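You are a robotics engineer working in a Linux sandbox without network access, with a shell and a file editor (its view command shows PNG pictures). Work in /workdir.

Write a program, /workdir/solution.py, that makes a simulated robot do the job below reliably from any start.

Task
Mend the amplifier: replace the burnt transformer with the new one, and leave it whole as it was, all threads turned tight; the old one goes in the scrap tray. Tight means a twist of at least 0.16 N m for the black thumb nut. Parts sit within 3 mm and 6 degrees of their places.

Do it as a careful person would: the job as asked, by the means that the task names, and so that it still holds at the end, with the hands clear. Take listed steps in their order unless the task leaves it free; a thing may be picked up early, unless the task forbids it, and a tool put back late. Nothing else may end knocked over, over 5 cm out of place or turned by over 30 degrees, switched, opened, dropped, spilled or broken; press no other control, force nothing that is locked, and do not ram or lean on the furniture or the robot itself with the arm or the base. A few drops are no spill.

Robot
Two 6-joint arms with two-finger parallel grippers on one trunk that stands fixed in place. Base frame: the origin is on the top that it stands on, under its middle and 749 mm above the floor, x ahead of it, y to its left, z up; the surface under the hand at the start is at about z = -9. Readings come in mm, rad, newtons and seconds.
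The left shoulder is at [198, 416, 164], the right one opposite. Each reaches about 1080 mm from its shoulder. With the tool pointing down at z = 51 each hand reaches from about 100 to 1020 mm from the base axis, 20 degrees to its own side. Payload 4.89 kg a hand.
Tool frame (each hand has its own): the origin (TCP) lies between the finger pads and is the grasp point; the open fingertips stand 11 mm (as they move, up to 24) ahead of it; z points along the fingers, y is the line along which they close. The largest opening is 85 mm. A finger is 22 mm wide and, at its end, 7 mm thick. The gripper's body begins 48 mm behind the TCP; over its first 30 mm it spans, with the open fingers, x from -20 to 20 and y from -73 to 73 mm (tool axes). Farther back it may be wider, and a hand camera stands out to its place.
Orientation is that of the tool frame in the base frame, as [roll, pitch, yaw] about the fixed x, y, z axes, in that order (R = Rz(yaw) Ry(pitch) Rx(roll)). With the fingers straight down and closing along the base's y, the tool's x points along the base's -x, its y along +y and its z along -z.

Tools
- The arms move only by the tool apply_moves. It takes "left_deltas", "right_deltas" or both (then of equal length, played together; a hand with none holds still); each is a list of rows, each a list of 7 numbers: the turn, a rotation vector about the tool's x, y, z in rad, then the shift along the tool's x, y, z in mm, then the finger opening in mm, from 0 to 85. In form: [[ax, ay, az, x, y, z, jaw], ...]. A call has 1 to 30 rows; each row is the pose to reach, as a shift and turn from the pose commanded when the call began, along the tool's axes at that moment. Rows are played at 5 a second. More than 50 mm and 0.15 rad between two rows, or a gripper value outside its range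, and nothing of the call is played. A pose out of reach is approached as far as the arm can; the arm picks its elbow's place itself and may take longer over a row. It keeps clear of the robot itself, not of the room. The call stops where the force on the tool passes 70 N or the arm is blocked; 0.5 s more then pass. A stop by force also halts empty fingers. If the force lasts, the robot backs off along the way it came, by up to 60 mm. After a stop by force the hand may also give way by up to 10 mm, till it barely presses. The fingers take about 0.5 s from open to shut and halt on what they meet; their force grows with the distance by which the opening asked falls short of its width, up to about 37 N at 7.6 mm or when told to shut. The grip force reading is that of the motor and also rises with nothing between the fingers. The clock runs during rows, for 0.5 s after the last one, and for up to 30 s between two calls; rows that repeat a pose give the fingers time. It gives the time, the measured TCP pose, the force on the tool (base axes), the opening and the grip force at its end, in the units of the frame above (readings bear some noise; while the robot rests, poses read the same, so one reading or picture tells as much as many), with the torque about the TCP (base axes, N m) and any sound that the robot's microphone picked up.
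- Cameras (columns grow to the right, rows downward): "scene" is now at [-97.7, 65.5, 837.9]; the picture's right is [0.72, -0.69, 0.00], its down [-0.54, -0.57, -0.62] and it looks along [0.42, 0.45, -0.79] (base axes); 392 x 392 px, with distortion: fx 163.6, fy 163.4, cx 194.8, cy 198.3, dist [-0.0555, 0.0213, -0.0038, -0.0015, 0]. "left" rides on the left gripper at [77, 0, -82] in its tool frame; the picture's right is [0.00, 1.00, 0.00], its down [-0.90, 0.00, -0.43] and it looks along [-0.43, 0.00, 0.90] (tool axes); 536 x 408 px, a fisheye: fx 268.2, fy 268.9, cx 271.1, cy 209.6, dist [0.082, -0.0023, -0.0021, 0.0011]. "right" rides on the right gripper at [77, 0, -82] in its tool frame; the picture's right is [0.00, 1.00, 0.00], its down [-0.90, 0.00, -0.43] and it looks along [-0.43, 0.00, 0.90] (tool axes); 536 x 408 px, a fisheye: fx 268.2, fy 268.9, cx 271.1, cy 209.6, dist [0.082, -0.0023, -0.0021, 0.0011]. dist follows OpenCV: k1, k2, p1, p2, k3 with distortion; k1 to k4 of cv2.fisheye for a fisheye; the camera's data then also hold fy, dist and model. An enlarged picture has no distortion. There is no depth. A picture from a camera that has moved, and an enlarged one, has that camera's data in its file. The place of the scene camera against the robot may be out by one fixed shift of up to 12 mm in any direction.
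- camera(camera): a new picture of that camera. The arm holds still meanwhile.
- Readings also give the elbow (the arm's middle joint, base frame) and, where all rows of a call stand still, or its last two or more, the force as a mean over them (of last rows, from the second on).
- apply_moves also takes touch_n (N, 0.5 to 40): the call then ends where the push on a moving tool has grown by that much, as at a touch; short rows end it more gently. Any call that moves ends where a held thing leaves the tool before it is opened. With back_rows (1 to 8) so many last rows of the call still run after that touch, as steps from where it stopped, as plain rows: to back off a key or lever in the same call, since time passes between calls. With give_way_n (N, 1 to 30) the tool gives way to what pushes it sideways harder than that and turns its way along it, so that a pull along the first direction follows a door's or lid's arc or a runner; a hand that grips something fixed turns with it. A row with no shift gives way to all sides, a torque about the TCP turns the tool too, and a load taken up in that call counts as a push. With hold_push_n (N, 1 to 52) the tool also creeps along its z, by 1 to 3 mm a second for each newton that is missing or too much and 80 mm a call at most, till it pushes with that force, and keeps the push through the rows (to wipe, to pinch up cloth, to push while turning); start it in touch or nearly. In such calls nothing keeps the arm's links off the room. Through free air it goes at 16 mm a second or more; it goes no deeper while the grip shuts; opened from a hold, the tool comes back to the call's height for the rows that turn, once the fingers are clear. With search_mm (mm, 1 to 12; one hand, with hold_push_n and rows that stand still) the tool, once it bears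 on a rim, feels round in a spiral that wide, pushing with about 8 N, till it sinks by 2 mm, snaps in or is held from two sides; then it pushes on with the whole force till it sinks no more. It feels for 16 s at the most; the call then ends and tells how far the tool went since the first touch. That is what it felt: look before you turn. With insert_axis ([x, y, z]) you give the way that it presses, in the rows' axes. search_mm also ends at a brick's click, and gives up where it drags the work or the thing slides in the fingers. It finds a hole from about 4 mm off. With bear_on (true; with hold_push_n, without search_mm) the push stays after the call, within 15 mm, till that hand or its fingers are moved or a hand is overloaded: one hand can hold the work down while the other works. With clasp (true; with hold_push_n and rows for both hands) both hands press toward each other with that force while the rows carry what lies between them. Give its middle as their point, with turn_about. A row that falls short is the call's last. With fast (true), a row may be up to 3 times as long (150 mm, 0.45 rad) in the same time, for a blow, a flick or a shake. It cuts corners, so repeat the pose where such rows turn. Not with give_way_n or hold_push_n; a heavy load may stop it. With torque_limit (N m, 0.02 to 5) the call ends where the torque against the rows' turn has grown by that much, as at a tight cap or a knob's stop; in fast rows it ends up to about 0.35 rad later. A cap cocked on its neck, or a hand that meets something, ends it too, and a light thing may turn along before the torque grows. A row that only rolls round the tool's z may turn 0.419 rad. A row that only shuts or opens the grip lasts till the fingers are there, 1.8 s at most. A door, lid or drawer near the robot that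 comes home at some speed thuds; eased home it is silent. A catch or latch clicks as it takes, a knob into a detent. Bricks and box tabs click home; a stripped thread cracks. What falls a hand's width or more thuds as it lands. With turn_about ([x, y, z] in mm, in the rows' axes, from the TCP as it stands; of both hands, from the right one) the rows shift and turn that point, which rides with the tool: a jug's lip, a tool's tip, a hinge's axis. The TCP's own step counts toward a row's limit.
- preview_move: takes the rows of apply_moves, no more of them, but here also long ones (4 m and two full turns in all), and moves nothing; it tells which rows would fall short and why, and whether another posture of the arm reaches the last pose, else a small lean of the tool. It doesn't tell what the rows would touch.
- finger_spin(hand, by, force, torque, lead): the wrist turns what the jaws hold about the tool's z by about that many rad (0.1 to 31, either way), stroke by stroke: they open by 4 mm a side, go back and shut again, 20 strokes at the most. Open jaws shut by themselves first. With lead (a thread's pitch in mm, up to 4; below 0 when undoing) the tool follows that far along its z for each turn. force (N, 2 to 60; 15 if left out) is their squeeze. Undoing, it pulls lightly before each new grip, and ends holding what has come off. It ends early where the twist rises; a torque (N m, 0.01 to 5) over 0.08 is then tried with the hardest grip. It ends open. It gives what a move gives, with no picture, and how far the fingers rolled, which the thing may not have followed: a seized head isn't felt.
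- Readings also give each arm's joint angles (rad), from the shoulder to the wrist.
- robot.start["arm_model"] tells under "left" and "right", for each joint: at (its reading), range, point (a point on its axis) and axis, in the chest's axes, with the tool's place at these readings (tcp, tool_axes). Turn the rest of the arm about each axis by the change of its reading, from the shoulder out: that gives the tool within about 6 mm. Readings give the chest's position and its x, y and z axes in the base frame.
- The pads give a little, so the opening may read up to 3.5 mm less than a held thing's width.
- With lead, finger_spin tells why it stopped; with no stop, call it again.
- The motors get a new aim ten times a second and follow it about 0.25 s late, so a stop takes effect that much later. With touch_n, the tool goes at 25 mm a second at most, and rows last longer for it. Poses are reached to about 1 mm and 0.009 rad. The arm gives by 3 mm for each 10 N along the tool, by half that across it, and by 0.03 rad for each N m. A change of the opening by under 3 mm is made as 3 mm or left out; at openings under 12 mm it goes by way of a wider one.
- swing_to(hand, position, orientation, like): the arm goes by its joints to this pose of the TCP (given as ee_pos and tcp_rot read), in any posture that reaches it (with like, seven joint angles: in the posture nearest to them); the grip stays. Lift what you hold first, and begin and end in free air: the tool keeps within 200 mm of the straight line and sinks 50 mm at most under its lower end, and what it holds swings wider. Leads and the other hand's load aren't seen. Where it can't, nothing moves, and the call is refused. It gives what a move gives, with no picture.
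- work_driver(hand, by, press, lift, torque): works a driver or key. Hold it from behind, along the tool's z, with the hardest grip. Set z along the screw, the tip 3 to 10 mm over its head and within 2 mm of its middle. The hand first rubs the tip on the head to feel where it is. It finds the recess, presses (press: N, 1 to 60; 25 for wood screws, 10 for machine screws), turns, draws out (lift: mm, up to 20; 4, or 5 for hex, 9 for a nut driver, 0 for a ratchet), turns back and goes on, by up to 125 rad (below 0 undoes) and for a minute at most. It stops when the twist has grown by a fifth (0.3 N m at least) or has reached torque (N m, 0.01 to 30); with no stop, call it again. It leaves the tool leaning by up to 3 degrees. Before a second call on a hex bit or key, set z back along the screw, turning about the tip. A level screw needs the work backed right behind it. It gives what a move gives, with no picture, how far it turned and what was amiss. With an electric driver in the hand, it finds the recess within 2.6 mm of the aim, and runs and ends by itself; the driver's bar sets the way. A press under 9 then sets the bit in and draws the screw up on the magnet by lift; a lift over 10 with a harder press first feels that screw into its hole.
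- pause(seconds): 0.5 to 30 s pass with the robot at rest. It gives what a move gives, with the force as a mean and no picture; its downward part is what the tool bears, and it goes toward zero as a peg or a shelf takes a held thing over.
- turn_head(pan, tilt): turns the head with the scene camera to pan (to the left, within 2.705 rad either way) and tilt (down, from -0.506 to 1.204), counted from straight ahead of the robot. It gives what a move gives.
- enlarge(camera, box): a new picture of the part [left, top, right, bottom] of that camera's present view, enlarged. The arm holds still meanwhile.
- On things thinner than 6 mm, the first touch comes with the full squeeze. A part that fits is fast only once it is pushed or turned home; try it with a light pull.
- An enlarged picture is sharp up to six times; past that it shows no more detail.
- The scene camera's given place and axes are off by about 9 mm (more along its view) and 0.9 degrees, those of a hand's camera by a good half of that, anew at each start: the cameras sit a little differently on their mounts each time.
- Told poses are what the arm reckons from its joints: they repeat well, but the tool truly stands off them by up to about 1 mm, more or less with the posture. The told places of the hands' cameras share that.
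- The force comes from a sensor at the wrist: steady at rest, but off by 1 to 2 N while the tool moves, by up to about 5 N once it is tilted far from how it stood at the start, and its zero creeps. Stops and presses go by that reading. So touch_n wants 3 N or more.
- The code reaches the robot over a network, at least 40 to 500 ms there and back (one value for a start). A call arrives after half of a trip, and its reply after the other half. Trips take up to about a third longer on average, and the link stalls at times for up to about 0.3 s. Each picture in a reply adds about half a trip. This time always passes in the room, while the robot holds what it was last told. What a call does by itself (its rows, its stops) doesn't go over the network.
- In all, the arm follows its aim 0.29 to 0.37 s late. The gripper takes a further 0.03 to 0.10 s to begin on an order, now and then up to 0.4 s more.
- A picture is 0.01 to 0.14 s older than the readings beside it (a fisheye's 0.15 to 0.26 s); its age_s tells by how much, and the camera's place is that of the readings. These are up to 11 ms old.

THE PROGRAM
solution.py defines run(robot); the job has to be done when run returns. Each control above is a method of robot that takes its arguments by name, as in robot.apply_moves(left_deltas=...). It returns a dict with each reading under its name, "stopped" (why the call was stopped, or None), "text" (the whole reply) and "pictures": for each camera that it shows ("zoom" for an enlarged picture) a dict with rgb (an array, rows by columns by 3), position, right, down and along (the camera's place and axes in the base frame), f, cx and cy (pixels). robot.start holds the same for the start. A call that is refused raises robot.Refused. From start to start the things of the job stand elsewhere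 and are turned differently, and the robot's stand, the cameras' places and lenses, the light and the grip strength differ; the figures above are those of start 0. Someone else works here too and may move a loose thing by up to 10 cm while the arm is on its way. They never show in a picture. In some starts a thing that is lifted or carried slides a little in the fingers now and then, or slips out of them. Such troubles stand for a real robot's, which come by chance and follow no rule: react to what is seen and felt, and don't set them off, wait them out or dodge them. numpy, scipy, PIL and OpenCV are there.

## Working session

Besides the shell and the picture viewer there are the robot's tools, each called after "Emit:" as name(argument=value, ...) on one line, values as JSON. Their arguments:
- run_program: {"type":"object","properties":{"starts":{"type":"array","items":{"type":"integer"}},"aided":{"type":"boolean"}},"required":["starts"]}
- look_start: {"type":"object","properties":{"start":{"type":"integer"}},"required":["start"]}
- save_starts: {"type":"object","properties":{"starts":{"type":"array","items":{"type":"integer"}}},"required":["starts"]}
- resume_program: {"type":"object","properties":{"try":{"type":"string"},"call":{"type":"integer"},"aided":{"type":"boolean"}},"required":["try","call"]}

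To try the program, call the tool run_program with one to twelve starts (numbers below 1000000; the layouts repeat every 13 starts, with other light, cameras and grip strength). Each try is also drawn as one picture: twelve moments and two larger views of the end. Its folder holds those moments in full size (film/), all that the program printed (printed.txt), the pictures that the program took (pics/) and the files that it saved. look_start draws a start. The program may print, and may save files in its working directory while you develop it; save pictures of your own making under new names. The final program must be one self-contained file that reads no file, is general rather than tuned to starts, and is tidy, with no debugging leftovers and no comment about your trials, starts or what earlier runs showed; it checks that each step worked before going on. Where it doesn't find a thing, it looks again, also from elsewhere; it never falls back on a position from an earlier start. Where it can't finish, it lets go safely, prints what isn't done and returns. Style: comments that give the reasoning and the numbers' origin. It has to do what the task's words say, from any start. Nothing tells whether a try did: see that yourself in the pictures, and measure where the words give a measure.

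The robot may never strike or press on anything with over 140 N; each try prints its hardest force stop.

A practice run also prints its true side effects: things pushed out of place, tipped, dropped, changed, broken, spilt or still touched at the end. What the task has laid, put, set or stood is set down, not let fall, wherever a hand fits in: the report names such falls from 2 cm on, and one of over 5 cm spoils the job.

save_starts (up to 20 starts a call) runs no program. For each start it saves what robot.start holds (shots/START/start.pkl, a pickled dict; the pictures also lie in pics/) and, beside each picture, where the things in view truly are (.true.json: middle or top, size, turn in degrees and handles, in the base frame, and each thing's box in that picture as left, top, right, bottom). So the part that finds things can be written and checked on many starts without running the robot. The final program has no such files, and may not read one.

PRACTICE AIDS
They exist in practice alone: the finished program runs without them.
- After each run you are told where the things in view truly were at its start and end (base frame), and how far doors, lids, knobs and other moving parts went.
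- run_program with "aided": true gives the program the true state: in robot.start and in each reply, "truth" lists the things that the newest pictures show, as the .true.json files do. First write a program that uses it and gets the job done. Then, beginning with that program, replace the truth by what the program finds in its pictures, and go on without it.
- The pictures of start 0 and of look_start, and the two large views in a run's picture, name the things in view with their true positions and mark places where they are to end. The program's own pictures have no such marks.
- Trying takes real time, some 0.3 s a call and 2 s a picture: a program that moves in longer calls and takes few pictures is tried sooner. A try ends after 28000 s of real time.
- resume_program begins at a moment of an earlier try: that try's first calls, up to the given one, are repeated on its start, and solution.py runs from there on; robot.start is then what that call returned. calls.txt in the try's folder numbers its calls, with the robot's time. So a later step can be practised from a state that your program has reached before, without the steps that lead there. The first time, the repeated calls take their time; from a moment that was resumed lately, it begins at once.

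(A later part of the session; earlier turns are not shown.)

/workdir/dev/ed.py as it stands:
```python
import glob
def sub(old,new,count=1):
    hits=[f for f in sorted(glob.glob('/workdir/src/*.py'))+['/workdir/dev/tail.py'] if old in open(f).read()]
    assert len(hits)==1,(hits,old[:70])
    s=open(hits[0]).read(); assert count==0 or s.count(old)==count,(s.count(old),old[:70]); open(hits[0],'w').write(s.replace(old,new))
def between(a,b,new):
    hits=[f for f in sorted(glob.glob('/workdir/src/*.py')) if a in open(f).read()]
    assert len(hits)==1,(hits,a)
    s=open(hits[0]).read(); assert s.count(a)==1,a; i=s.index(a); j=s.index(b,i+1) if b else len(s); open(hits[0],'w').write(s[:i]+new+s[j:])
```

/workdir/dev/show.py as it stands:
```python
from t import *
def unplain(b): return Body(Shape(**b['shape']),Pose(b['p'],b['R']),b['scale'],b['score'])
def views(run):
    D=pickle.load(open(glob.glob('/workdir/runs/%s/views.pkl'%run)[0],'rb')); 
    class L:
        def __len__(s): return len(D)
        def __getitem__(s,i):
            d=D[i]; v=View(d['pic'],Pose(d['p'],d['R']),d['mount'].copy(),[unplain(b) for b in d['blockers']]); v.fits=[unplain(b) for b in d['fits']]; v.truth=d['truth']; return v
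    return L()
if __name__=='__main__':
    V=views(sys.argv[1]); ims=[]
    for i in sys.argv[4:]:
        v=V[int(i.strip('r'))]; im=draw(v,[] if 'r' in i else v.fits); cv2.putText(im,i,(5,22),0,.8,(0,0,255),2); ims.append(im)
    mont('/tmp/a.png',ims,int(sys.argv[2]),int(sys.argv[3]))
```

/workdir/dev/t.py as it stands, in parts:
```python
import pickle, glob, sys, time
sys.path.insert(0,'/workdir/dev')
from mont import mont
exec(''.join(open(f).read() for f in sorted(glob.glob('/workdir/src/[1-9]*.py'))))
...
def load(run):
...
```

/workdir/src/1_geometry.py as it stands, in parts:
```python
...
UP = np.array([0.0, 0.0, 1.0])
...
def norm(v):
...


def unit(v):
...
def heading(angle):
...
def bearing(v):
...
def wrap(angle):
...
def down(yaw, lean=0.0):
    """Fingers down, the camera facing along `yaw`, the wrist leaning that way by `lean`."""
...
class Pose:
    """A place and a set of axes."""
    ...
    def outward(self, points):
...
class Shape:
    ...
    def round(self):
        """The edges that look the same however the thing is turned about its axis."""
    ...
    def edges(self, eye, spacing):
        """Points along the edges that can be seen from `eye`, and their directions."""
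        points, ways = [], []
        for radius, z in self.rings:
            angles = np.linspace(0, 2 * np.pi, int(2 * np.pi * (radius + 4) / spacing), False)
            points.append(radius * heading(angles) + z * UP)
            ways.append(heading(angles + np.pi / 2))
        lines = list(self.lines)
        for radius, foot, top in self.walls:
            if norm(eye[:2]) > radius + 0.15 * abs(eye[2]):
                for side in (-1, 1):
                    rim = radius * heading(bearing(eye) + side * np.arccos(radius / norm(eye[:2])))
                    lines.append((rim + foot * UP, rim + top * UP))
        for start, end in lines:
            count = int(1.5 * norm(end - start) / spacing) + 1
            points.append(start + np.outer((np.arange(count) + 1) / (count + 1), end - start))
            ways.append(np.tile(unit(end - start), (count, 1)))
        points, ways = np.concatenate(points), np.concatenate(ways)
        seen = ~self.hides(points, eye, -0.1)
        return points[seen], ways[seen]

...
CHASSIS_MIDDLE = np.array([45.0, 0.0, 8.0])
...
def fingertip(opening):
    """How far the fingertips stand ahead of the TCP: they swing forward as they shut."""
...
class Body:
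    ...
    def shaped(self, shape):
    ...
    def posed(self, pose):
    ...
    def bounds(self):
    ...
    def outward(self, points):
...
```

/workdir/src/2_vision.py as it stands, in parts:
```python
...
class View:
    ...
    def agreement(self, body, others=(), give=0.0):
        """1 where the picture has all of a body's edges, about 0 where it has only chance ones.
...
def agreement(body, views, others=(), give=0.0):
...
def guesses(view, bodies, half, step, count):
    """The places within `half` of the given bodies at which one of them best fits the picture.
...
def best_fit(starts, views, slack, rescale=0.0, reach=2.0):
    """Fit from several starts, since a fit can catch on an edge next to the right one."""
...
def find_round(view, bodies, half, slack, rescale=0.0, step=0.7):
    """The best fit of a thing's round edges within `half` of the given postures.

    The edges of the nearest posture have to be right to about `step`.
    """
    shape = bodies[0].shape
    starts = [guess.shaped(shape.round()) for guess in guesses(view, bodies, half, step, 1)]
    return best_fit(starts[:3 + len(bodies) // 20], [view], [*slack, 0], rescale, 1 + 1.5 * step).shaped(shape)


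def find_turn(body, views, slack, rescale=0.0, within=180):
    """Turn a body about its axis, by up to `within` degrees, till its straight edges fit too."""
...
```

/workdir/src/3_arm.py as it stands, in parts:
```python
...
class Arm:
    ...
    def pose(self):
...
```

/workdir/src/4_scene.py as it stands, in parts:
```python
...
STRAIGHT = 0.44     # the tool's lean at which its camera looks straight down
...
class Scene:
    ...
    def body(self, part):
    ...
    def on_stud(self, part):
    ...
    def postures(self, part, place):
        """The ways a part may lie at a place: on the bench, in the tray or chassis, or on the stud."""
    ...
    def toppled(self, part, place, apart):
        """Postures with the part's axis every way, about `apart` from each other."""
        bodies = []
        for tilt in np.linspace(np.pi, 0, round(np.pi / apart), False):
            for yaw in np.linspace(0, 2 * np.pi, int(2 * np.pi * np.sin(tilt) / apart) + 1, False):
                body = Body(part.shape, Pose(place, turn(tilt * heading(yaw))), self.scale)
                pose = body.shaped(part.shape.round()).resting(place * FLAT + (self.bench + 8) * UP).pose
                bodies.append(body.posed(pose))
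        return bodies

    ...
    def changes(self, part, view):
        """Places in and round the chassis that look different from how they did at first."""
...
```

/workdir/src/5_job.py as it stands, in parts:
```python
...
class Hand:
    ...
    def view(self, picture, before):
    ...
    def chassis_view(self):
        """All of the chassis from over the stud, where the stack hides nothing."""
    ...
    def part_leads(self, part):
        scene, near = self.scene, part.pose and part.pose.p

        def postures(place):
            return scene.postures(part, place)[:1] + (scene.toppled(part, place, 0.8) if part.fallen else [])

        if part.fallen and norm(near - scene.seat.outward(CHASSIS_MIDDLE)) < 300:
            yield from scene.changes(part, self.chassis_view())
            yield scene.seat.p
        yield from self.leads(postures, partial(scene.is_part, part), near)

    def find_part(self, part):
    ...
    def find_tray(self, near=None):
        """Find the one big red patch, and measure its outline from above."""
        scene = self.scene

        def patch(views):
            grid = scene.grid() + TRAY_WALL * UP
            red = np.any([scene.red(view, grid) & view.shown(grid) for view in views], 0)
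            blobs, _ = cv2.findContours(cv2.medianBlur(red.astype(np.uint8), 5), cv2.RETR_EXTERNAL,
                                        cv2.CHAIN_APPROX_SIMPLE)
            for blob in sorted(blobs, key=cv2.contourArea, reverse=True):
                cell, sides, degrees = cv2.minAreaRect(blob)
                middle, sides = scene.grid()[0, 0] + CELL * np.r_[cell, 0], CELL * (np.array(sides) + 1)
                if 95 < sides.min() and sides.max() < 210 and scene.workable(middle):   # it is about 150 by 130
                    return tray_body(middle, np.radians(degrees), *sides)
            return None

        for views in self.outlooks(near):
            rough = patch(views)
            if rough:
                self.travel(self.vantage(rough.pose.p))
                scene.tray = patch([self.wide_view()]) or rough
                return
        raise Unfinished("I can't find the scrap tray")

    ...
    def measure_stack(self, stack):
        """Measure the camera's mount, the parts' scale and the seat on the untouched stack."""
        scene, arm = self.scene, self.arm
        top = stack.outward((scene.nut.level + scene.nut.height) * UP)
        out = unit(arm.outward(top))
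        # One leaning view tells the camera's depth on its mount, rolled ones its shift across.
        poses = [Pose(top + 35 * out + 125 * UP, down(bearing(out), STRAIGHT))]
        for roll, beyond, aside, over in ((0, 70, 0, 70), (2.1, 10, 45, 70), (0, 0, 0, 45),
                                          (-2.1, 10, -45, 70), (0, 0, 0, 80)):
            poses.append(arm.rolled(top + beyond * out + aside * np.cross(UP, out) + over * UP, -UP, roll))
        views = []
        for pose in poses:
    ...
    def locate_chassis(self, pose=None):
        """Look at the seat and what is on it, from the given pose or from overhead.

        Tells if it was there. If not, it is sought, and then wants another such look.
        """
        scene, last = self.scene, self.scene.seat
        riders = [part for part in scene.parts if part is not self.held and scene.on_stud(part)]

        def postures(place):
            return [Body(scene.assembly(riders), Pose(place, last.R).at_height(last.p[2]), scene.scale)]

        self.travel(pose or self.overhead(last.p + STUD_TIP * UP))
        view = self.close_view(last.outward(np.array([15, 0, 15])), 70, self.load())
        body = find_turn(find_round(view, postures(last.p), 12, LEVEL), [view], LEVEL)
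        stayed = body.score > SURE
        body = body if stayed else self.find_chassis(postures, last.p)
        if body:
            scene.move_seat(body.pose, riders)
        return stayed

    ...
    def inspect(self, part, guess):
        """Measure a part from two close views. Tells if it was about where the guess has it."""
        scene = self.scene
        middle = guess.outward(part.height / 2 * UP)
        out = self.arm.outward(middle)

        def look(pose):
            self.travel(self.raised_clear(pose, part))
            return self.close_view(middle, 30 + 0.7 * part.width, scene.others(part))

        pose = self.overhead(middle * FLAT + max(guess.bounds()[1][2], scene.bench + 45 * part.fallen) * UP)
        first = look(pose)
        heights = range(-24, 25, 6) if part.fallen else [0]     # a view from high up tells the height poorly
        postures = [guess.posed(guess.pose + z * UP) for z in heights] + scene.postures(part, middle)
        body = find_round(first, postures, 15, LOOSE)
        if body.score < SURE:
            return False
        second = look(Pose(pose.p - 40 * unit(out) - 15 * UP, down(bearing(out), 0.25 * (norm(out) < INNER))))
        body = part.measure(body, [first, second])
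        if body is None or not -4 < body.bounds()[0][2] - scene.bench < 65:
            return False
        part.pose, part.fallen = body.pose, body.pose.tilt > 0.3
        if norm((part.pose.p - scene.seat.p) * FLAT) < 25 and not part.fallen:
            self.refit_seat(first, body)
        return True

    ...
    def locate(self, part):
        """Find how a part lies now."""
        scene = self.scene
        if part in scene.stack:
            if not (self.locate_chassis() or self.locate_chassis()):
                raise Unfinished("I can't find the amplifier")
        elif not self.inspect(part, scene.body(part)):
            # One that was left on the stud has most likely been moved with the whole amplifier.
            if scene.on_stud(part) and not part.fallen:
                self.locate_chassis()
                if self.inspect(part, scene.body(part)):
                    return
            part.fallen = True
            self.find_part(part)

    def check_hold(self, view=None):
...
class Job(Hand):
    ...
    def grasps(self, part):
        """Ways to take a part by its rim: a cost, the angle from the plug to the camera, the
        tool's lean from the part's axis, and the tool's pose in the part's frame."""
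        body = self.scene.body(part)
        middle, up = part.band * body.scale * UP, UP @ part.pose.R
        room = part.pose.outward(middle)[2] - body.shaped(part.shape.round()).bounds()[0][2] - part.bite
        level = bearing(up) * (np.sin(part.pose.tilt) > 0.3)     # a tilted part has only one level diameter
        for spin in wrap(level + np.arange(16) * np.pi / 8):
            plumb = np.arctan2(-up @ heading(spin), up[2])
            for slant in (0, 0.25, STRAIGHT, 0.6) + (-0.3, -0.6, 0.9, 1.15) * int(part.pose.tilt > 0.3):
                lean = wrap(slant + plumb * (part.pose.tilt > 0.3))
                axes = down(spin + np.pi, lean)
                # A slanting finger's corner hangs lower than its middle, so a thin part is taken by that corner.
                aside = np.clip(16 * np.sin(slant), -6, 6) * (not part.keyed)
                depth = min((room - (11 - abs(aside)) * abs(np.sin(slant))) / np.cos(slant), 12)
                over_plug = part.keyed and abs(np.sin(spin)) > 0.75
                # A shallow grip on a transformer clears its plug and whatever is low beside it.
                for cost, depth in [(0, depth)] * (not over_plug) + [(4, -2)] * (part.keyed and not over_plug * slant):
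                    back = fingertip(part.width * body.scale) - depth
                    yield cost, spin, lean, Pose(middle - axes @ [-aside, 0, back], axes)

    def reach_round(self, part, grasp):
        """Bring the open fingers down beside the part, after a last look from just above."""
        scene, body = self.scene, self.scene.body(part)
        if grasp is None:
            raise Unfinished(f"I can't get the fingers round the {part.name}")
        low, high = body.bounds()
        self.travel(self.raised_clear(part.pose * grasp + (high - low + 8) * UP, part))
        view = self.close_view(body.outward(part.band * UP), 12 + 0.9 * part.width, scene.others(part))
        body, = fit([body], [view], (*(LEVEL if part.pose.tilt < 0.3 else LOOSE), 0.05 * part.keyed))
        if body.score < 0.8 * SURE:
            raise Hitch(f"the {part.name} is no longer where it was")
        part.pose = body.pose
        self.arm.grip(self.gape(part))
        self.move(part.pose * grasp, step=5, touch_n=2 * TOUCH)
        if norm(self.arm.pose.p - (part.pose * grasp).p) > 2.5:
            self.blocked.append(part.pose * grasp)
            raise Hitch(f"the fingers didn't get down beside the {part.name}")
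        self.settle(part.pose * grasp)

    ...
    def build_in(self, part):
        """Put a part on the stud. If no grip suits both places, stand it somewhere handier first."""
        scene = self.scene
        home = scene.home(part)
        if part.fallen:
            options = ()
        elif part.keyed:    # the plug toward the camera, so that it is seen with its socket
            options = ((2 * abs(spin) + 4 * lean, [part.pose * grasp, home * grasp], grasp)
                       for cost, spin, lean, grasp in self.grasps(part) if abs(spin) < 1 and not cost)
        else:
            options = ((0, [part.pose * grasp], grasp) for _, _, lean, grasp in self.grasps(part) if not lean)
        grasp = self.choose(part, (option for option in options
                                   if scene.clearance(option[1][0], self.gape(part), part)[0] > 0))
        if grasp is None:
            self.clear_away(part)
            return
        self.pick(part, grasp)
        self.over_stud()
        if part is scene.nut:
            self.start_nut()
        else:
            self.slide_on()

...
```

View /tmp/a.png

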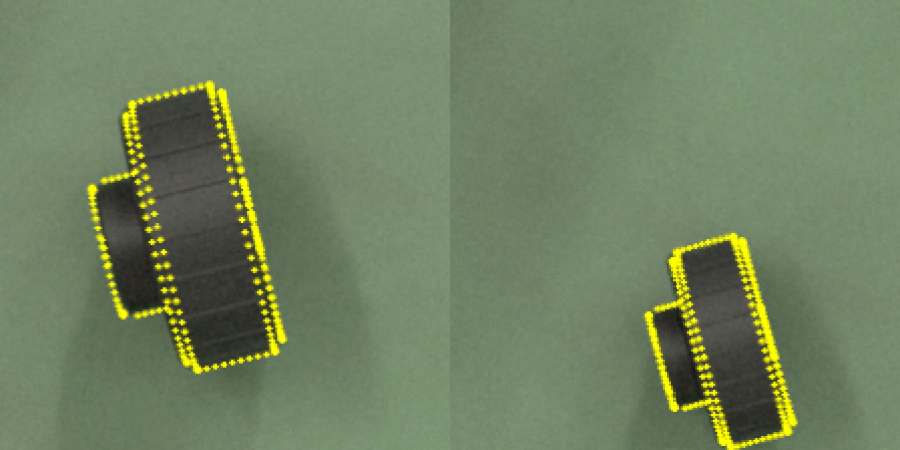

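```bash
cd /workdir && ./py - <<'E'
from ed import *
sub('''            angles = np.linspace(0, 2 * np.pi, int(2 * np.pi * (radius + 4) / spacing), False)
''','''            angles = np.linspace(0, 2 * np.pi, int(2 * np.pi * (radius + 4) / spacing), False)
            angles = angles[abs(heading(angles + np.pi / 2) @ unit(eye)) < 0.8]     # not those seen end on
''')
sub('''    starts = [guess.shaped(shape.round()) for guess in guesses(view, bodies, half, step, 1)]
    return best_fit(starts[:3 + len(bodies) // 20], [view], [*slack, 0], rescale, 1 + 1.5 * step).shaped(shape)
''','''    starts = [guess.shaped(shape.round()) for guess in guesses(view, bodies, half, step, 1)]
    # The votes are coarse, so the runners-up are picked by the full picture.
    starts[3:] = sorted(starts[3:], key=lambda body: -view.agreement(body, give=0.3 * step))
    return best_fit(starts[:4 + len(bodies) // 25], [view], [*slack, 0], rescale, 1 + 1.5 * step).shaped(shape)
''')
sub("for tilt in np.linspace(np.pi, 0, round(np.pi / apart), False):","for tilt in np.linspace(np.pi, 0, 2 * round(np.pi / 2 / apart), False):")
between('''        middle, up = part.band * body.scale * UP, UP @ part.pose.R
''','''    def reach_round(''','''        middle, up, toppled = part.band * body.scale * UP, UP @ part.pose.R, int(part.pose.tilt > 0.3)
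        deepest = part.pose.outward(middle)[2] - body.shaped(part.shape.round()).bounds()[0][2] - part.bite
        # A toppled part has only one level diameter.
        for spin in wrap(bearing(up) * toppled + np.arange(16) * np.pi / 8):
            plumb = np.arctan2(-up @ heading(spin), up[2]) * toppled
            over_plug = part.keyed and abs(np.sin(spin)) > 0.75
            for slant in (0, 0.25, STRAIGHT, 0.6) + (-0.3, -0.6, 0.9, 1.15) * toppled:
                axes, side = down(spin + np.pi, plumb + slant), -np.copysign(11, slant)
                # A shallow grip on a transformer clears its plug and whatever is low beside it.
                depths = [(0, min(deepest, 13))] * (not over_plug) + [(4, -2)] * (part.keyed and not over_plug * slant)
                for cost, depth in depths:
                    # The finger's lower corner is put at that depth; at a slant of 0.8 it is right under the middle.
                    corner = middle + down(spin + np.pi, plumb) @ [side * (1 - abs(slant) / 0.8), 0, depth]
                    yield cost, spin, wrap(plumb + slant), Pose(
                        corner - axes @ [side, 0, fingertip(part.width * body.scale)], axes)

''')
sub('''        postures = [guess.posed(guess.pose + z * UP) for z in heights] + scene.postures(part, middle)
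''','''        postures = [guess.posed(guess.pose + z * UP) for z in heights] + scene.postures(part, middle)
''')
sub('''            # One that was left on the stud has most likely been moved with the whole amplifier.
            if scene.on_stud(part) and not part.fallen:
                self.locate_chassis()
                if self.inspect(part, scene.body(part)):
                    return
            part.fallen = True
            self.find_part(part)
''','''            # One that was left on the stud has most likely been moved with the whole amplifier.
            self.locate_chassis()
            if part.fallen or not scene.on_stud(part) or not self.inspect(part, scene.body(part)):
                part.fallen = True
                self.find_part(part)
''')
sub("if part is not self.held and scene.on_stud(part)]","if part is not self.held and not part.fallen and scene.on_stud(part)]")
sub("        scene, arm = self.scene, self.arm\n        # The right hand","        scene = self.scene\n        # The right hand")
E
./build inject; ./py dev/lint.py; time ./py dev/post2.py | cut -c1-110
```

```text
1767 solution.py
undefined names {}
undefined attrs {}
unused defs ['run']
unused globals []
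long lines [(1179, 121), (1410, 124)]
117disc t0: q0.89 (t0 q0.89 n229 +) (t180 q0.75 n233 -) shade 0.11 OK
119disc t180: q0.88 (t180 q0.82 n242 +) (t0 q0.78 n238 -) shade -0.60 OK
120disc t0: q0.87 (t0 q0.83 n273 +) (t180 q0.67 n243 -) shade 0.05 OK
121disc t71: q0.74 (t70 q0.78 n181 +) (t104 q0.55 n184 +) shade -0.77 OK
122disc t42: q0.83 (t42 q0.81 n307 +) (t136 q0.57 n282 +) shade -0.53 OK
123disc t7: q0.91 (t0 q0.84 n238 +) (t180 q0.74 n242 -) shade 0.24 OK
124disc t51: q0.85 (t51 q0.81 n298 +) (t124 q0.61 n276 +) shade -0.41 OK
117new t15: q0.89 (t14 q0.90 n536 +) (t165 q0.70 n531 +) OK
119new t9: q0.88 (t8 q0.88 n530 +) (t170 q0.70 n491 +) OK
120new t17: q0.90 (t16 q0.90 n580 +) (t162 q0.59 n540 +) OK
121new t19: q0.88 (t161 q0.66 n538 +) (t18 q0.78 n588 +) OK
122new t28: q0.87 (t27 q0.88 n569 +) (t151 q0.57 n536 +) OK
123new t57: q0.79 (t122 q0.54 n423 +) (t57 q0.72 n538 +) OK
124new t14: q0.86 (t14 q0.84 n577 +) (t165 q0.47 n532 +) OK
117nut t180: q0.87 (t180 q0.77 n221 +) (t0 q0.70 n156 +) OK
118nut t180: q0.84 (t180 q0.72 n240 +) (t0 q0.69 n194 +) OK
119nut t180: q0.89 (t180 q0.79 n220 +) (t0 q0.78 n157 +) OK
120nut t180: q0.79 (t0 q0.74 n165 +) (t180 q0.73 n227 +) OK
121nut t180: q0.87 (t180 q0.74 n240 +) (t0 q0.64 n165 +) OK
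122nut t180: q0.78 (t179 q0.72 n259 +) (t0 q0.67 n181 +) OK
123nut t180: q0.89 (t180 q0.74 n243 +) (t0 q0.71 n194 +) OK
124nut t180: q0.78 (t180 q0.70 n257 +) (t0 q0.64 n178 +) OK
117old t90: q0.62 (t90 q0.41 n429 +) (t89 q0.69 n365 +) OK
119old t0: q0.89 (t0 q0.86 n494 +) (t179 q0.70 n439 +) OK
120old t90: q0.66 (t90 q0.37 n357 +) (t89 q0.63 n361 +) OK
121old t10: q0.81 (t9 q0.81 n574 +) (t170 q0.66 n532 +) OK
122old t17: q0.81 (t162 q0.44 n526 +) (t17 q0.79 n569 +) OK
123old t50: q0.66 (t129 q0.56 n399 +) (t50 q0.70 n541 +) OK
124old t10: q0.72 (t9 q0.72 n571 +) (t170 q0.59 n529 +) OK
real	1m29.364s
user	2m38.770s
sys	0m2.005s
```

```bash
cd /workdir && ./py - <<'E'
from ed import *
sub('''        if part.fallen and norm(near - scene.seat.outward(CHASSIS_MIDDLE)) < 300:
            yield from scene.changes(part, self.chassis_view())
''','''        if part.fallen:
            yield near
            yield from scene.changes(part, self.chassis_view())
''')
E
./build inject; ./lg 025_start126 150 | grep -v recognise | sed -n '/> scrap/,/> build_in/p' | sed -n '4,48p'
```

```text
1768 solution.py
 649.0 < take [-5.5 -0.2 25.0 y0.3 t154.5] s0.964 q0.79 w/s 56.18
 652.4 < choose [265.0 269.9 -1.4 y179.7 t0.0]
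 655.2 ~ apply_moves heard: thud (269.30 270.20 310.80) (-0.20 -0.30 -0.20) 69.40
 659.7 INJECTED
 661.6 !! Hitch the burnt transformer slipped out of the fingers
 661.6 > let_go
 669.1 > find_part burnt
 702.1 triang (V68 V69) [344.5 250.4 14.0 y93.3 t89.5] s0.963 q0.23
 702.1 triang (V68 V69) [318.6 248.8 14.2 y93.5 t90.5] s0.963 q0.24
 780.4 triang (V79 V80) [295.2 660.7 29.6 y-129.6 t180.0] s0.963 q0.64
 780.4 triang (V79 V80) [294.9 661.8 3.3 y-128.5 t2.7] s0.963 q0.64
 780.4 FOUND burnt [294.9 661.8 3.3 y-128.5 t2.7] TRUE [288.0, 653.0, 16.0] y-129.0 t177 z[1.0, 31.0] seatxy [27.03 42.06]
 780.4 < locate [294.9 661.8 3.3 y-128.5 t2.7] TRUE [288.0, 653.0, 16.0] y-129.0 t177 z[1.0, 31.0]
 780.4 > scrap burnt
 780.4 < choose [-5.3 -5.3 24.0 y45.0 t145.6]
 788.8 fit (V81) ([294.9 661.8 3.3 y-129.4 t2.7] s0.963 q0.74)
 791.2 ~ R8 TOUCH (294.60 669.20 41.60) (-0.20 -0.80 -1.00) 63.70
 793.6 !! Hitch the fingers didn't get down beside the burnt transformer
 793.6 > let_go
 806.3 triang (V82 V83) [295.1 661.7 3.3 y-128.6 t2.7] s0.963 q0.59
 806.3 < locate [295.1 661.7 3.3 y-128.6 t2.7] TRUE [288.0, 653.0, 16.0] y-129.0 t177 z[1.0, 31.0]
 806.3 > scrap burnt
 806.3 < choose [-8.5 -8.5 30.6 y45.0 t145.6]
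 813.8 fit (V84) ([295.1 661.8 3.3 y-129.2 t2.7] s0.963 q0.75)
 825.9 < take [-7.2 -0.0 32.0 y50.0 t145.9] s0.963 q0.71 w/s 55.14
 829.5 < choose [256.5 260.3 -1.4 y120.4 t0.0]
 839.6 < check_hold True [-7.2 -0.0 32.0 y50.0 t145.9] s0.963 q0.71 world [256.5 260.7 279.6 y120.5 t0.3]
 844.3 < find_tray [232.0 270.0 -5.4 y90.0 t0.0] s1.000 q0.00 [144. 96.]
 844.3 < recheck_tray False
 844.3 < choose [238.8 263.4 -1.4 y135.4 t0.0]
 849.1 < check_hold True [-7.2 -0.0 32.0 y50.0 t145.9] s0.963 q0.71 world [238.9 263.0 279.5 y135.3 t0.2]
 872.9 < find_tray [234.0 270.0 -5.4 y90.0 t0.0] s1.000 q0.00 [144. 100.]
 872.9 < recheck_tray False
 872.9 < choose [240.8 263.4 -1.4 y135.4 t0.0]
 877.3 < check_hold True [-7.2 -0.0 32.0 y50.0 t145.9] s0.963 q0.71 world [240.5 263.7 279.2 y135.2 t0.3]
 902.3 < find_tray [234.0 270.0 -5.4 y90.0 t0.0] s1.000 q0.00 [144. 100.]
 902.3 < recheck_tray False
 902.3 !! Hitch the tray can't be reached with this grip
 902.3 > let_go
 902.3 > park
 902.3 < choose [278.0 112.9 -5.4 y105.4 t0.0]
 906.6 < check_hold True [-7.2 -0.0 32.0 y50.0 t145.9] s0.963 q0.71 world [278.4 112.9 278.3 y105.3 t0.3]
 932.0 ~ R6 TOUCH (288.30 107.00 25.40) (0.00 -0.10 -3.30) 53.10
 934.0 < lower 0.31
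 948.1 triang (V110 V111) [278.0 112.6 -5.2 y104.9 t0.0] s0.963 q0.59
```

Emit:
run_program(starts=[127,128,129], aided=true)

```text
start 127: the program ran to its end; ended at 833 s after 547 calls; force stops 0; side effects: wa new is still touched; picture: runs/026_start127/film.png
truly, at the start (base frame, mm): amplifier chassis middle [463.0, 462.0, 22.0], turned -96.0 degrees; new transformer middle [239.0, 350.0, 9.0], turned -179.0 degrees; clamp disc middle [478.0, 517.0, 38.0], turned -96.0 degrees; black thumb nut middle [478.0, 517.0, 51.0], turned -25.0 degrees; burnt transformer middle [477.0, 505.0, 19.0], turned -96.0 degrees; scrap tray top [212.0, 72.0, -2.0], turned 18.0 degrees; amplifier leaflet middle [620.0, 152.0, 134.0], turned -127.0 degrees; scrap tray middle [212.0, 72.0, 6.0], turned -162.0 degrees
truly, at the end (base frame, mm): amplifier chassis middle [466.0, 477.0, 22.0], turned -97.0 degrees; new transformer middle [310.0, 627.0, 97.0], turned -83.0 degrees; clamp disc middle [430.0, 676.0, -1.0], turned -84.0 degrees; black thumb nut middle [508.0, 651.0, 2.0], turned -28.0 degrees; burnt transformer middle [210.0, 72.0, 13.0], turned -180.0 degrees; scrap tray top [212.0, 72.0, -2.0], turned 18.0 degrees
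                              ~~~~~~~~~^^^^^^
  File "solution.py", line 363, in plan
    smooth = cv2.GaussianBlur(self.image, (0, 0), 0.5 * min(pixels_a_step, 8))
cv2.error: OpenCV(4.12.0) /io/opencv/modules/imgproc/src/smooth.dispatch.cpp:293: error: (-215:Assertion failed) ksize.width > 0 && ksize.width % 2 == 1 && ksize.height > 0 && ksize.height % 2 == 1 in function 'createGaussianKernels'

start 128: the program ran to its end; ended at 2266 s after 1408 calls; force stops 7, the hardest at 124 N; side effects: none; picture: runs/026_start128/film.png
truly, at the start (base frame, mm): amplifier chassis middle [243.0, 598.0, 22.0], turned -36.0 degrees; new transformer middle [301.0, 396.0, 10.0], turned -11.0 degrees; clamp disc middle [206.0, 635.0, 37.0], turned -36.0 degrees; black thumb nut middle [206.0, 635.0, 48.0], turned -36.0 degrees; burnt transformer middle [215.0, 629.0, 20.0], turned -36.0 degrees; scrap tray top [125.0, 244.0, 1.0], turned -153.0 degrees
truly, at the end (base frame, mm): amplifier chassis middle [242.0, 599.0, 22.0], turned -36.0 degrees; new transformer middle [214.0, 629.0, 20.0], turned -36.0 degrees; black thumb nut middle [126.0, 739.0, 4.0], turned -87.0 degrees; burnt transformer middle [118.0, 250.0, 14.0], turned 148.0 degrees; scrap tray top [125.0, 244.0, 1.0], turned -153.0 degrees; dimmer switch middle [254.0, -525.0, 26.0], turned -78.0 degrees
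Stopped: 8 goes at the clamp disc failed: the arm was stopped on its way. Not done: putting the disc back, tightening the nut.

start 129: the program ran to its end; ended at 1112 s after 618 calls; force stops 5, the hardest at 128 N; side effects: none; picture: runs/026_start129/film.png
truly, at the start (base frame, mm): amplifier chassis middle [310.0, 690.0, 16.0], turned -96.0 degrees; new transformer middle [302.0, 469.0, 4.0], turned -47.0 degrees; clamp disc middle [324.0, 741.0, 31.0], turned -96.0 degrees; black thumb nut middle [324.0, 741.0, 43.0], turned -74.0 degrees; burnt transformer middle [322.0, 730.0, 14.0], turned -96.0 degrees; scrap tray top [225.0, 199.0, -5.0], turned 90.0 degrees; scrap tray middle [225.0, 199.0, 3.0], turned -90.0 degrees
truly, at the end (base frame, mm): amplifier chassis middle [307.0, 749.0, 16.0], turned -95.0 degrees; new transformer middle [302.0, 469.0, 4.0], turned -47.0 degrees; clamp disc middle [288.0, 820.0, 16.0], turned -101.0 degrees; black thumb nut middle [182.0, 813.0, -3.0], turned 71.0 degrees; burnt transformer middle [319.0, 789.0, 14.0], turned -95.0 degrees; scrap tray top [225.0, 199.0, -5.0], turned 90.0 degrees; amplifier leaflet middle [580.0, 567.0, 131.0], turned -101.0 degrees; dimmer switch middle [316.0, -378.0, 17.0], turned -77.0 degrees; blue battery middle [320.0, -453.0, 8.0], turned -81.0 degrees; blue battery middle [325.0, -523.0, 8.0], turned 85.0 degrees; lantern deck middle [447.0, -480.0, 9.0], turned -72.0 degrees
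Stopped: 8 goes at the clamp disc failed: the arm was stopped on its way. Not done: taking off the disc, scrapping the burnt transformer, fitting the new transformer, putting the disc back, tightening the nut.
```

```bash
cd /workdir && ./hs 026; ./lg 026_start127 150 | tail -32 | grep -v '\^\^' | head -24;  ./lg 026_start129 200 | grep -v recognise | sed -n '/FOUND clamp/,$p' | head -14; ./lg 026_start128 200 | grep -v recognise | grep -B9 -A2 -m1 'arm was stopped'
```

```text
== 026_start127: ?chassis ?new C.thumb [thumb nut slipped] ?thumb C.thumb C.clamp [clamp disc slipped] ?clamp C.clamp S [burnt transformer slipped] ?burnt S B.new [new transformer slipped] ?new B.new C.new ?new B.new C.new [fingers didn't get down beside new transformer] B.new C.new 
== 026_start128: ?chassis ?new C.thumb [thumb nut slipped] ?thumb C.thumb C.thumb C.clamp S [burnt transformer slipped] ?chassis ?burnt S B.new C.new B.new [new transformer slipped] ?new B.new C.new B.new B.clamp [clamp disc slipped] ?clamp B.clamp C.clamp [clamp disc is no longer where it was] ?chassis ?clamp [arm was stopped on its way] ?chassis ?clamp [arm was stopped on its way] ?chassis ?clamp [arm was stopped on its way] ?chassis ?clamp [arm was stopped on its way] ?chassis ?clamp [arm was stopped on its way] ?chassis ?clamp [arm was stopped on its way] ?chassis ?clamp [arm was stopped on its way] [8 goes at clamp disc failed: arm was stopped on its way] 
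== 026_start129: ?chassis ?new C.thumb [thumb nut slipped] ?chassis ?thumb C.thumb C.clamp [clamp disc slipped] ?clamp C.clamp [clamp disc is no longer where it was] C.clamp [clamp disc is no longer where it was] C.clamp [arm was stopped on its way] ?clamp [arm was stopped on its way] ?clamp [arm was stopped on its way] ?clamp [arm was stopped on its way] ?clamp [arm was stopped on its way] ?clamp [8 goes at clamp disc failed: arm was stopped on its way] 
 File "solution.py", line 1637, in withdraw
 self.let_go()
 File "solution.py", line 1679, in g
 try: r = f(self, *a, **k)
 File "solution.py", line 1567, in let_go
 self.park()
 File "solution.py", line 1679, in g
 try: r = f(self, *a, **k)
 File "solution.py", line 1401, in park
 pose = self.bring_over(spot)
 File "solution.py", line 1392, in bring_over
 self.check_hold()
 File "solution.py", line 1679, in g
 try: r = f(self, *a, **k)
 File "solution.py", line 1241, in check_hold
 best = best_fit([body, *guesses(view, postures, 15 * step, step, 1)[:4]], [view],
 File "solution.py", line 435, in guesses
 levels[level] = edge_field(view.plan(grid)) * view.shown(grid)
 File "solution.py", line 363, in plan
 smooth = cv2.GaussianBlur(self.image, (0, 0), 0.5 * min(pixels_a_step, 8))
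cv2.error: OpenCV(4.12.0) /io/opencv/modules/imgproc/src/smooth.dispatch.cpp:293: error: (-215:Assertion failed) ksize.width > 0 && ksize.width % 2 ==


 832.5 END cpu 130 views 109
 502.9 FOUND clamp [491.9 784.5 74.8 y28.2 t100.5] TRUE [288.0, 820.0, 16.0] y-101.0 t53 z[-9.0, 42.0] seatxy [-18.07 -32.88]
 502.9 < locate [491.9 784.5 74.8 y28.2 t100.5] TRUE [288.0, 820.0, 16.0] y-101.0 t53 z[-9.0, 42.0]
 502.9 > clear_away clamp
 502.9 < choose [-6.0 10.2 9.3 y-59.7 t113.9]
 509.1 fit (V54) ([492.4 782.9 76.8 y26.5 t102.1] s0.986 q0.01)
 509.1 !! Hitch the clamp disc is no longer where it was
 522.9 triang (V55 V56) [526.6 805.0 53.7 y27.9 t103.1] s0.986 q0.63
 522.9 triang (V55 V56) [512.0 785.2 74.2 y29.1 t75.9] s0.986 q0.32
 522.9 < locate [526.6 805.0 53.7 y27.9 t103.1] TRUE [288.0, 820.0, 16.0] y-101.0 t53 z[-9.0, 42.0]
 522.9 > clear_away clamp
 522.9 < choose [-6.1 10.3 8.8 y-59.4 t111.3]
 529.2 fit (V57) ([526.5 804.5 54.1 y29.4 t103.1] s0.986 q0.03)
 529.2 !! Hitch the clamp disc is no longer where it was
 542.9 triang (V58 V59) [555.4 813.0 36.4 y24.5 t103.2] s0.986 q0.56
1162.9 < choose [1.1 4.5 16.5 y75.9 t162.3]
1170.0 fit (V134) ([474.8 252.3 48.6 y-10.3 t83.8] s0.965 q-0.02)
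1170.0 !! Hitch the clamp disc is no longer where it was
1186.9 > find_chassis . [205.43 635.2 6.28]
1229.2 ~ apply_moves left hand out of reach, approached as far as the arm can: row 5 (row 5: the arm would meet the robot's body; short by 17.0 mm and 0.035 rad) (17.00 34.30 308.90) (-0.30 0.00 0.00)
1231.0 ~ apply_moves left hand out of reach, approached as far as the arm can: row 1 (row 1: the arm would meet the robot's body; short by 16.0 mm and 0.035 rad) (17.20 34.40 309.00) (-0.20 0.60 -0.60
1292.5 < locate_chassis False [205.4 635.2 6.3 y-36.2 t0.0]
1292.5 > find_part clamp
1331.6 ~ R6 the force on the tool passed its limit at 103 N (the readings are from after the stop) (639.10 285.80 311.00) (-2.40 0.40 -0.50) 85.20
1335.6 !! Hitch the arm was stopped on its way
1335.6 FOUND clamp [474.8 252.1 49.0 y-11.6 t83.6] TRUE [279.0, 689.0, 16.0] y-39.0 t63 z[-7.0, 40.0] seatxy [27.65 86.85]
1349.8 > find_chassis . [205.43 635.2 6.28]
```

```bash
cd /workdir && ./lg 026_start128 200 | grep -E 'passed its limit' | cut -c1-150 | head -3; ./lg 026_start129 200 | grep -E 'passed its limit' | cut -c1-150 | head -3; ./lg 026_start128 130 | sed -n '/build_in clamp/,/FOUND clamp/p' | tail -n +8| head -24;  ./lg 026_start129 130 | sed -n '/clear_away clamp/,/FOUND clamp/p' | tail -n +8 | head -22; ls runs/026_start129/film | tr '\n' ' '
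```

```text
1331.6 ~ R6 the force on the tool passed its limit at 103 N (the readings are from after the stop) (639.10 285.80 311.00) (-2.40 0.40 -0.50) 85.20
1478.5 ~ R6 the force on the tool passed its limit at 105 N (the readings are from after the stop) (641.00 238.80 311.30) (-1.00 0.10 -0.30) 85.20
1632.4 ~ R6 the force on the tool passed its limit at 114 N (the readings are from after the stop) (637.50 322.80 310.40) (-4.80 -0.10 -1.20) 85.20
 546.8 ~ R2 the force on the tool passed its limit at 107 N (the readings are from after the stop) (551.70 798.80 136.40) (-4.00 -0.90 0.80) 85.20
 677.0 ~ R8 the force on the tool passed its limit at 128 N (the readings are from after the stop) (679.80 544.30 309.40) (-3.10 -0.30 -1.50) 85.20
 806.6 ~ R7 the force on the tool passed its limit at 123 N (the readings are from after the stop) (680.20 548.00 310.80) (0.10 0.00 -0.20) 85.20
1011.3 recognise V108 [259.8 634.5 18.2 y-25.0 t16.3] s0.965 q0.22
1015.9 recognise V109 [205.4 635.3 6.3 y-36.0 t0.0] s0.965 q0.90
1015.9 < locate_chassis True [205.4 635.2 6.3 y-36.2 t0.0]
1015.9 > find_part clamp
1021.2 recognise V110 [263.8 598.0 24.9 y-43.6 t89.3] s0.965 q0.54
1027.1 recognise V111 [266.8 595.9 33.7 y-40.6 t89.4] s0.965 q0.56
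1034.0 triang (V111 V112) [266.9 594.9 21.4 y-40.1 t88.9] s0.965 q0.44
1034.0 triang (V111 V112) [259.2 586.4 23.3 y-38.2 t91.9] s0.965 q0.36
1044.7 recognise V114 [278.9 397.8 24.6 y41.5 t90.9] s0.965 q0.09
1048.8 recognise V115 [283.3 422.5 25.1 y65.3 t88.1] s0.965 q0.13
1052.8 recognise V116 [300.0 450.0 25.6 y89.9 t90.8] s0.965 q0.07
1059.3 recognise V117 [212.3 632.1 26.5 y118.9 t126.1] s0.965 q0.52
1067.4 recognise V119 [163.4 580.3 18.5 y-35.1 t88.4] s0.965 q0.56
1073.8 recognise V120 [178.4 567.7 22.4 y-34.1 t87.8] s0.965 q0.66
1080.2 triang (V120 V121) [178.5 567.5 24.9 y-33.6 t87.0] s0.965 q0.44
1080.2 triang (V120 V121) [171.7 558.1 25.7 y-34.3 t91.8] s0.965 q0.41
1087.5 recognise V122 [342.7 636.1 25.0 y-37.7 t91.1] s0.965 q0.48
1092.3 recognise V123 [156.0 583.5 14.3 y-32.8 t83.1] s0.965 q0.55
1097.5 recognise V124 [179.6 558.0 25.5 y-41.5 t90.0] s0.965 q0.53
1103.4 recognise V125 [183.4 554.8 23.4 y-40.0 t90.3] s0.965 q0.45
1149.5 recognise V131 [457.0 257.8 67.7 y-7.8 t86.6] s0.965 q0.83
1155.5 recognise V132 [467.3 255.0 57.8 y-10.3 t84.8] s0.965 q0.80
1162.9 triang (V132 V133) [474.8 252.1 49.0 y-11.6 t83.6] s0.965 q0.69
1162.9 triang (V132 V133) [477.7 239.0 45.9 y-11.6 t95.5] s0.965 q0.55
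 465.8 !! Hitch the clamp disc slipped out of the fingers
 465.8 > let_go
 470.6 recognise V47 [197.1 883.0 27.6 y-0.0 t0.6] s0.986 q0.03
 475.9 recognise V48 [319.3 799.3 -0.3 y-94.9 t0.0] s0.986 q0.74
 475.9 < locate_chassis True [319.3 799.3 -0.3 y-94.8 t0.0]
 475.9 > find_part clamp
 481.9 recognise V49 [206.7 865.4 20.5 y-99.3 t106.6] s0.986 q0.14
 489.2 recognise V51 [467.1 770.7 91.6 y27.8 t100.8] s0.986 q0.70
 495.4 recognise V52 [479.6 778.8 81.5 y26.9 t100.4] s0.986 q0.66
 502.9 triang (V52 V53) [491.9 784.5 74.8 y28.2 t100.5] s0.986 q0.57
 502.9 triang (V52 V53) [476.5 764.9 93.2 y30.4 t77.2] s0.986 q0.33
 502.9 FOUND clamp [491.9 784.5 74.8 y28.2 t100.5] TRUE [288.0, 820.0, 16.0] y-101.0 t53 z[-9.0, 42.0] seatxy [-18.07 -32.88]
 502.9 > clear_away clamp
 502.9 < choose [-6.0 10.2 9.3 y-59.7 t113.9]
 509.1 fit (V54) ([492.4 782.9 76.8 y26.5 t102.1] s0.986 q0.01)
 509.1 !! Hitch the clamp disc is no longer where it was
 515.6 recognise V55 [514.9 799.4 61.2 y25.6 t102.4] s0.986 q0.67
 522.9 triang (V55 V56) [526.6 805.0 53.7 y27.9 t103.1] s0.986 q0.63
 522.9 triang (V55 V56) [512.0 785.2 74.2 y29.1 t75.9] s0.986 q0.32
 522.9 < locate [526.6 805.0 53.7 y27.9 t103.1] TRUE [288.0, 820.0, 16.0] y-101.0 t53 z[-9.0, 42.0]
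 522.9 > clear_away clamp
 522.9 < choose [-6.1 10.3 8.8 y-59.4 t111.3]
00_0s.png 01_34s.png 02_63s.png 03_93s.png 04_122s.png 05_268s.png 06_355s.png 07_456s.png 08_563s.png 09_703s.png 10_919s.png 11_1112s.png 
```

```bash
cd /workdir && ./py dev/show.py 026_start128 3 380 113r 117 132; cp /tmp/a.png /tmp/b.png; ./py dev/show.py 026_start129 3 380 50r 52 58; python3 -c "
import cv2,numpy as np
a=cv2.imread('/tmp/a.png');b=cv2.imread('/tmp/b.png');f=cv2.imread('runs/026_start129/film/09_703s.png');m=np.vstack([b,a]);f=cv2.resize(f,(int(f.shape[1]*500/f.shape[0]),500));f=cv2.copyMakeBorder(f,0,m.shape[0]-500,0,0,0);cv2.imwrite('/tmp/a.png',np.hstack([m,f]))"
```

```text
(no output)
```

View /tmp/a.png

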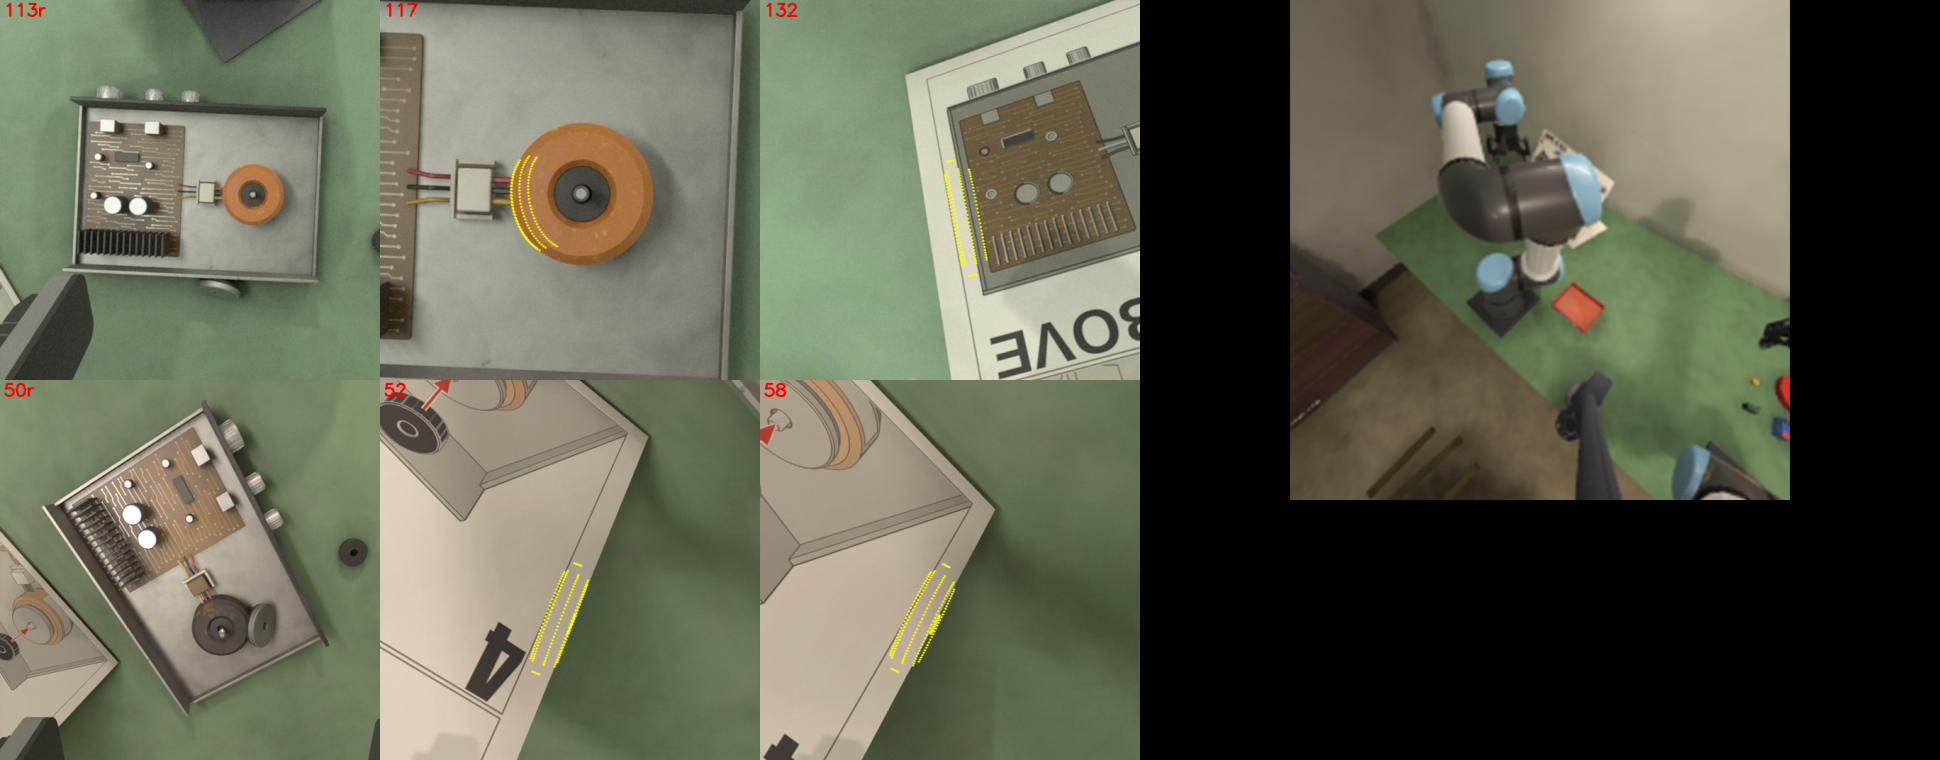

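```bash
cd /workdir && ./lg 026_start128 130 | grep -A4 '1170.0 !!'; ./lg 025_start126 130 | grep -m1 find_tray;  ./py dev/show.py 025_start126 2 420 87r 89r; cp /tmp/a.png /tmp/b.png; ./py dev/show.py 026_start128 1 420 136; python3 -c "
import cv2,numpy as np
a=cv2.imread('/tmp/a.png');b=cv2.imread('/tmp/b.png');cv2.imwrite('/tmp/a.png',np.hstack([b[:320],a[50:370]]))"
```

```text
1170.0 !! Hitch the clamp disc is no longer where it was
1177.6 recognise V135 [487.5 263.5 -1.5 y-0.0 t1.5] s0.965 q0.10
1186.9 recognise V136 [205.2 635.3 6.3 y-36.2 t0.0] s0.965 q0.33
1186.9 > find_chassis . [205.43 635.2 6.28]
1193.8 recognise V138 [154.5 615.9 6.3 y-36.2 t0.0] s0.965 q0.15
 177.4 < find_tray [254.1 269.9 -5.4 y3.6 t0.0] s1.000 q0.00 [139.74 143.98]Traceback (most recent call last):
  File "<string>", line 3, in <module>
    a=cv2.imread('/tmp/a.png');b=cv2.imread('/tmp/b.png');cv2.imwrite('/tmp/a.png',np.hstack([b[:320],a[50:370]]))
                                                                                   ~~~~~~~~~^^^^^^^^^^^^^^^^^^^^^
    return _nx.concatenate(arrs, 1, dtype=dtype, casting=casting)
           ~~~~~~~~~~~~~~~^^^^^^^^^^^^^^^^^^^^^^^^^^^^^^^^^^^^^^^
ValueError: all the input array dimensions except for the concatenation axis must match exactly, but along dimension 0, the array at index 0 has size 319 and the array at index 1 has size 320
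```

View /tmp/a.png

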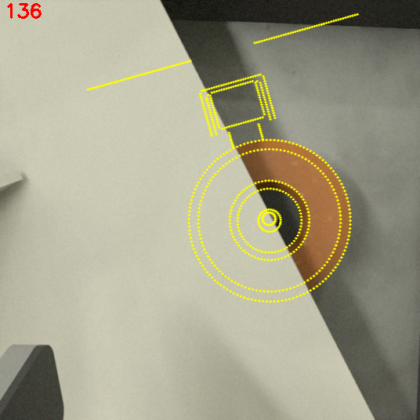

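View /tmp/b.png

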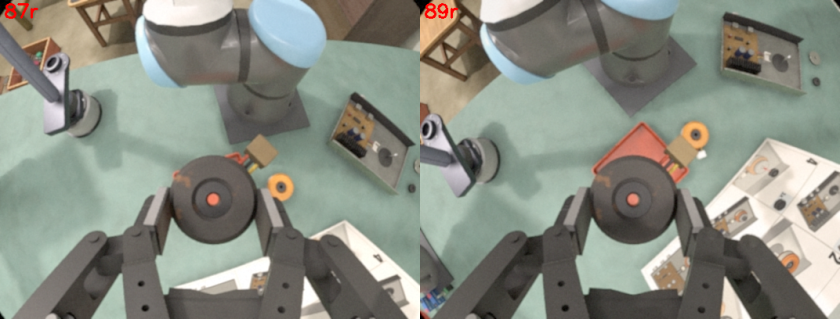

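```bash
cd /workdir && ./py dev/show.py 026_start128 4 330 135r 137r 138r 150r
```

```text
(no output)
```

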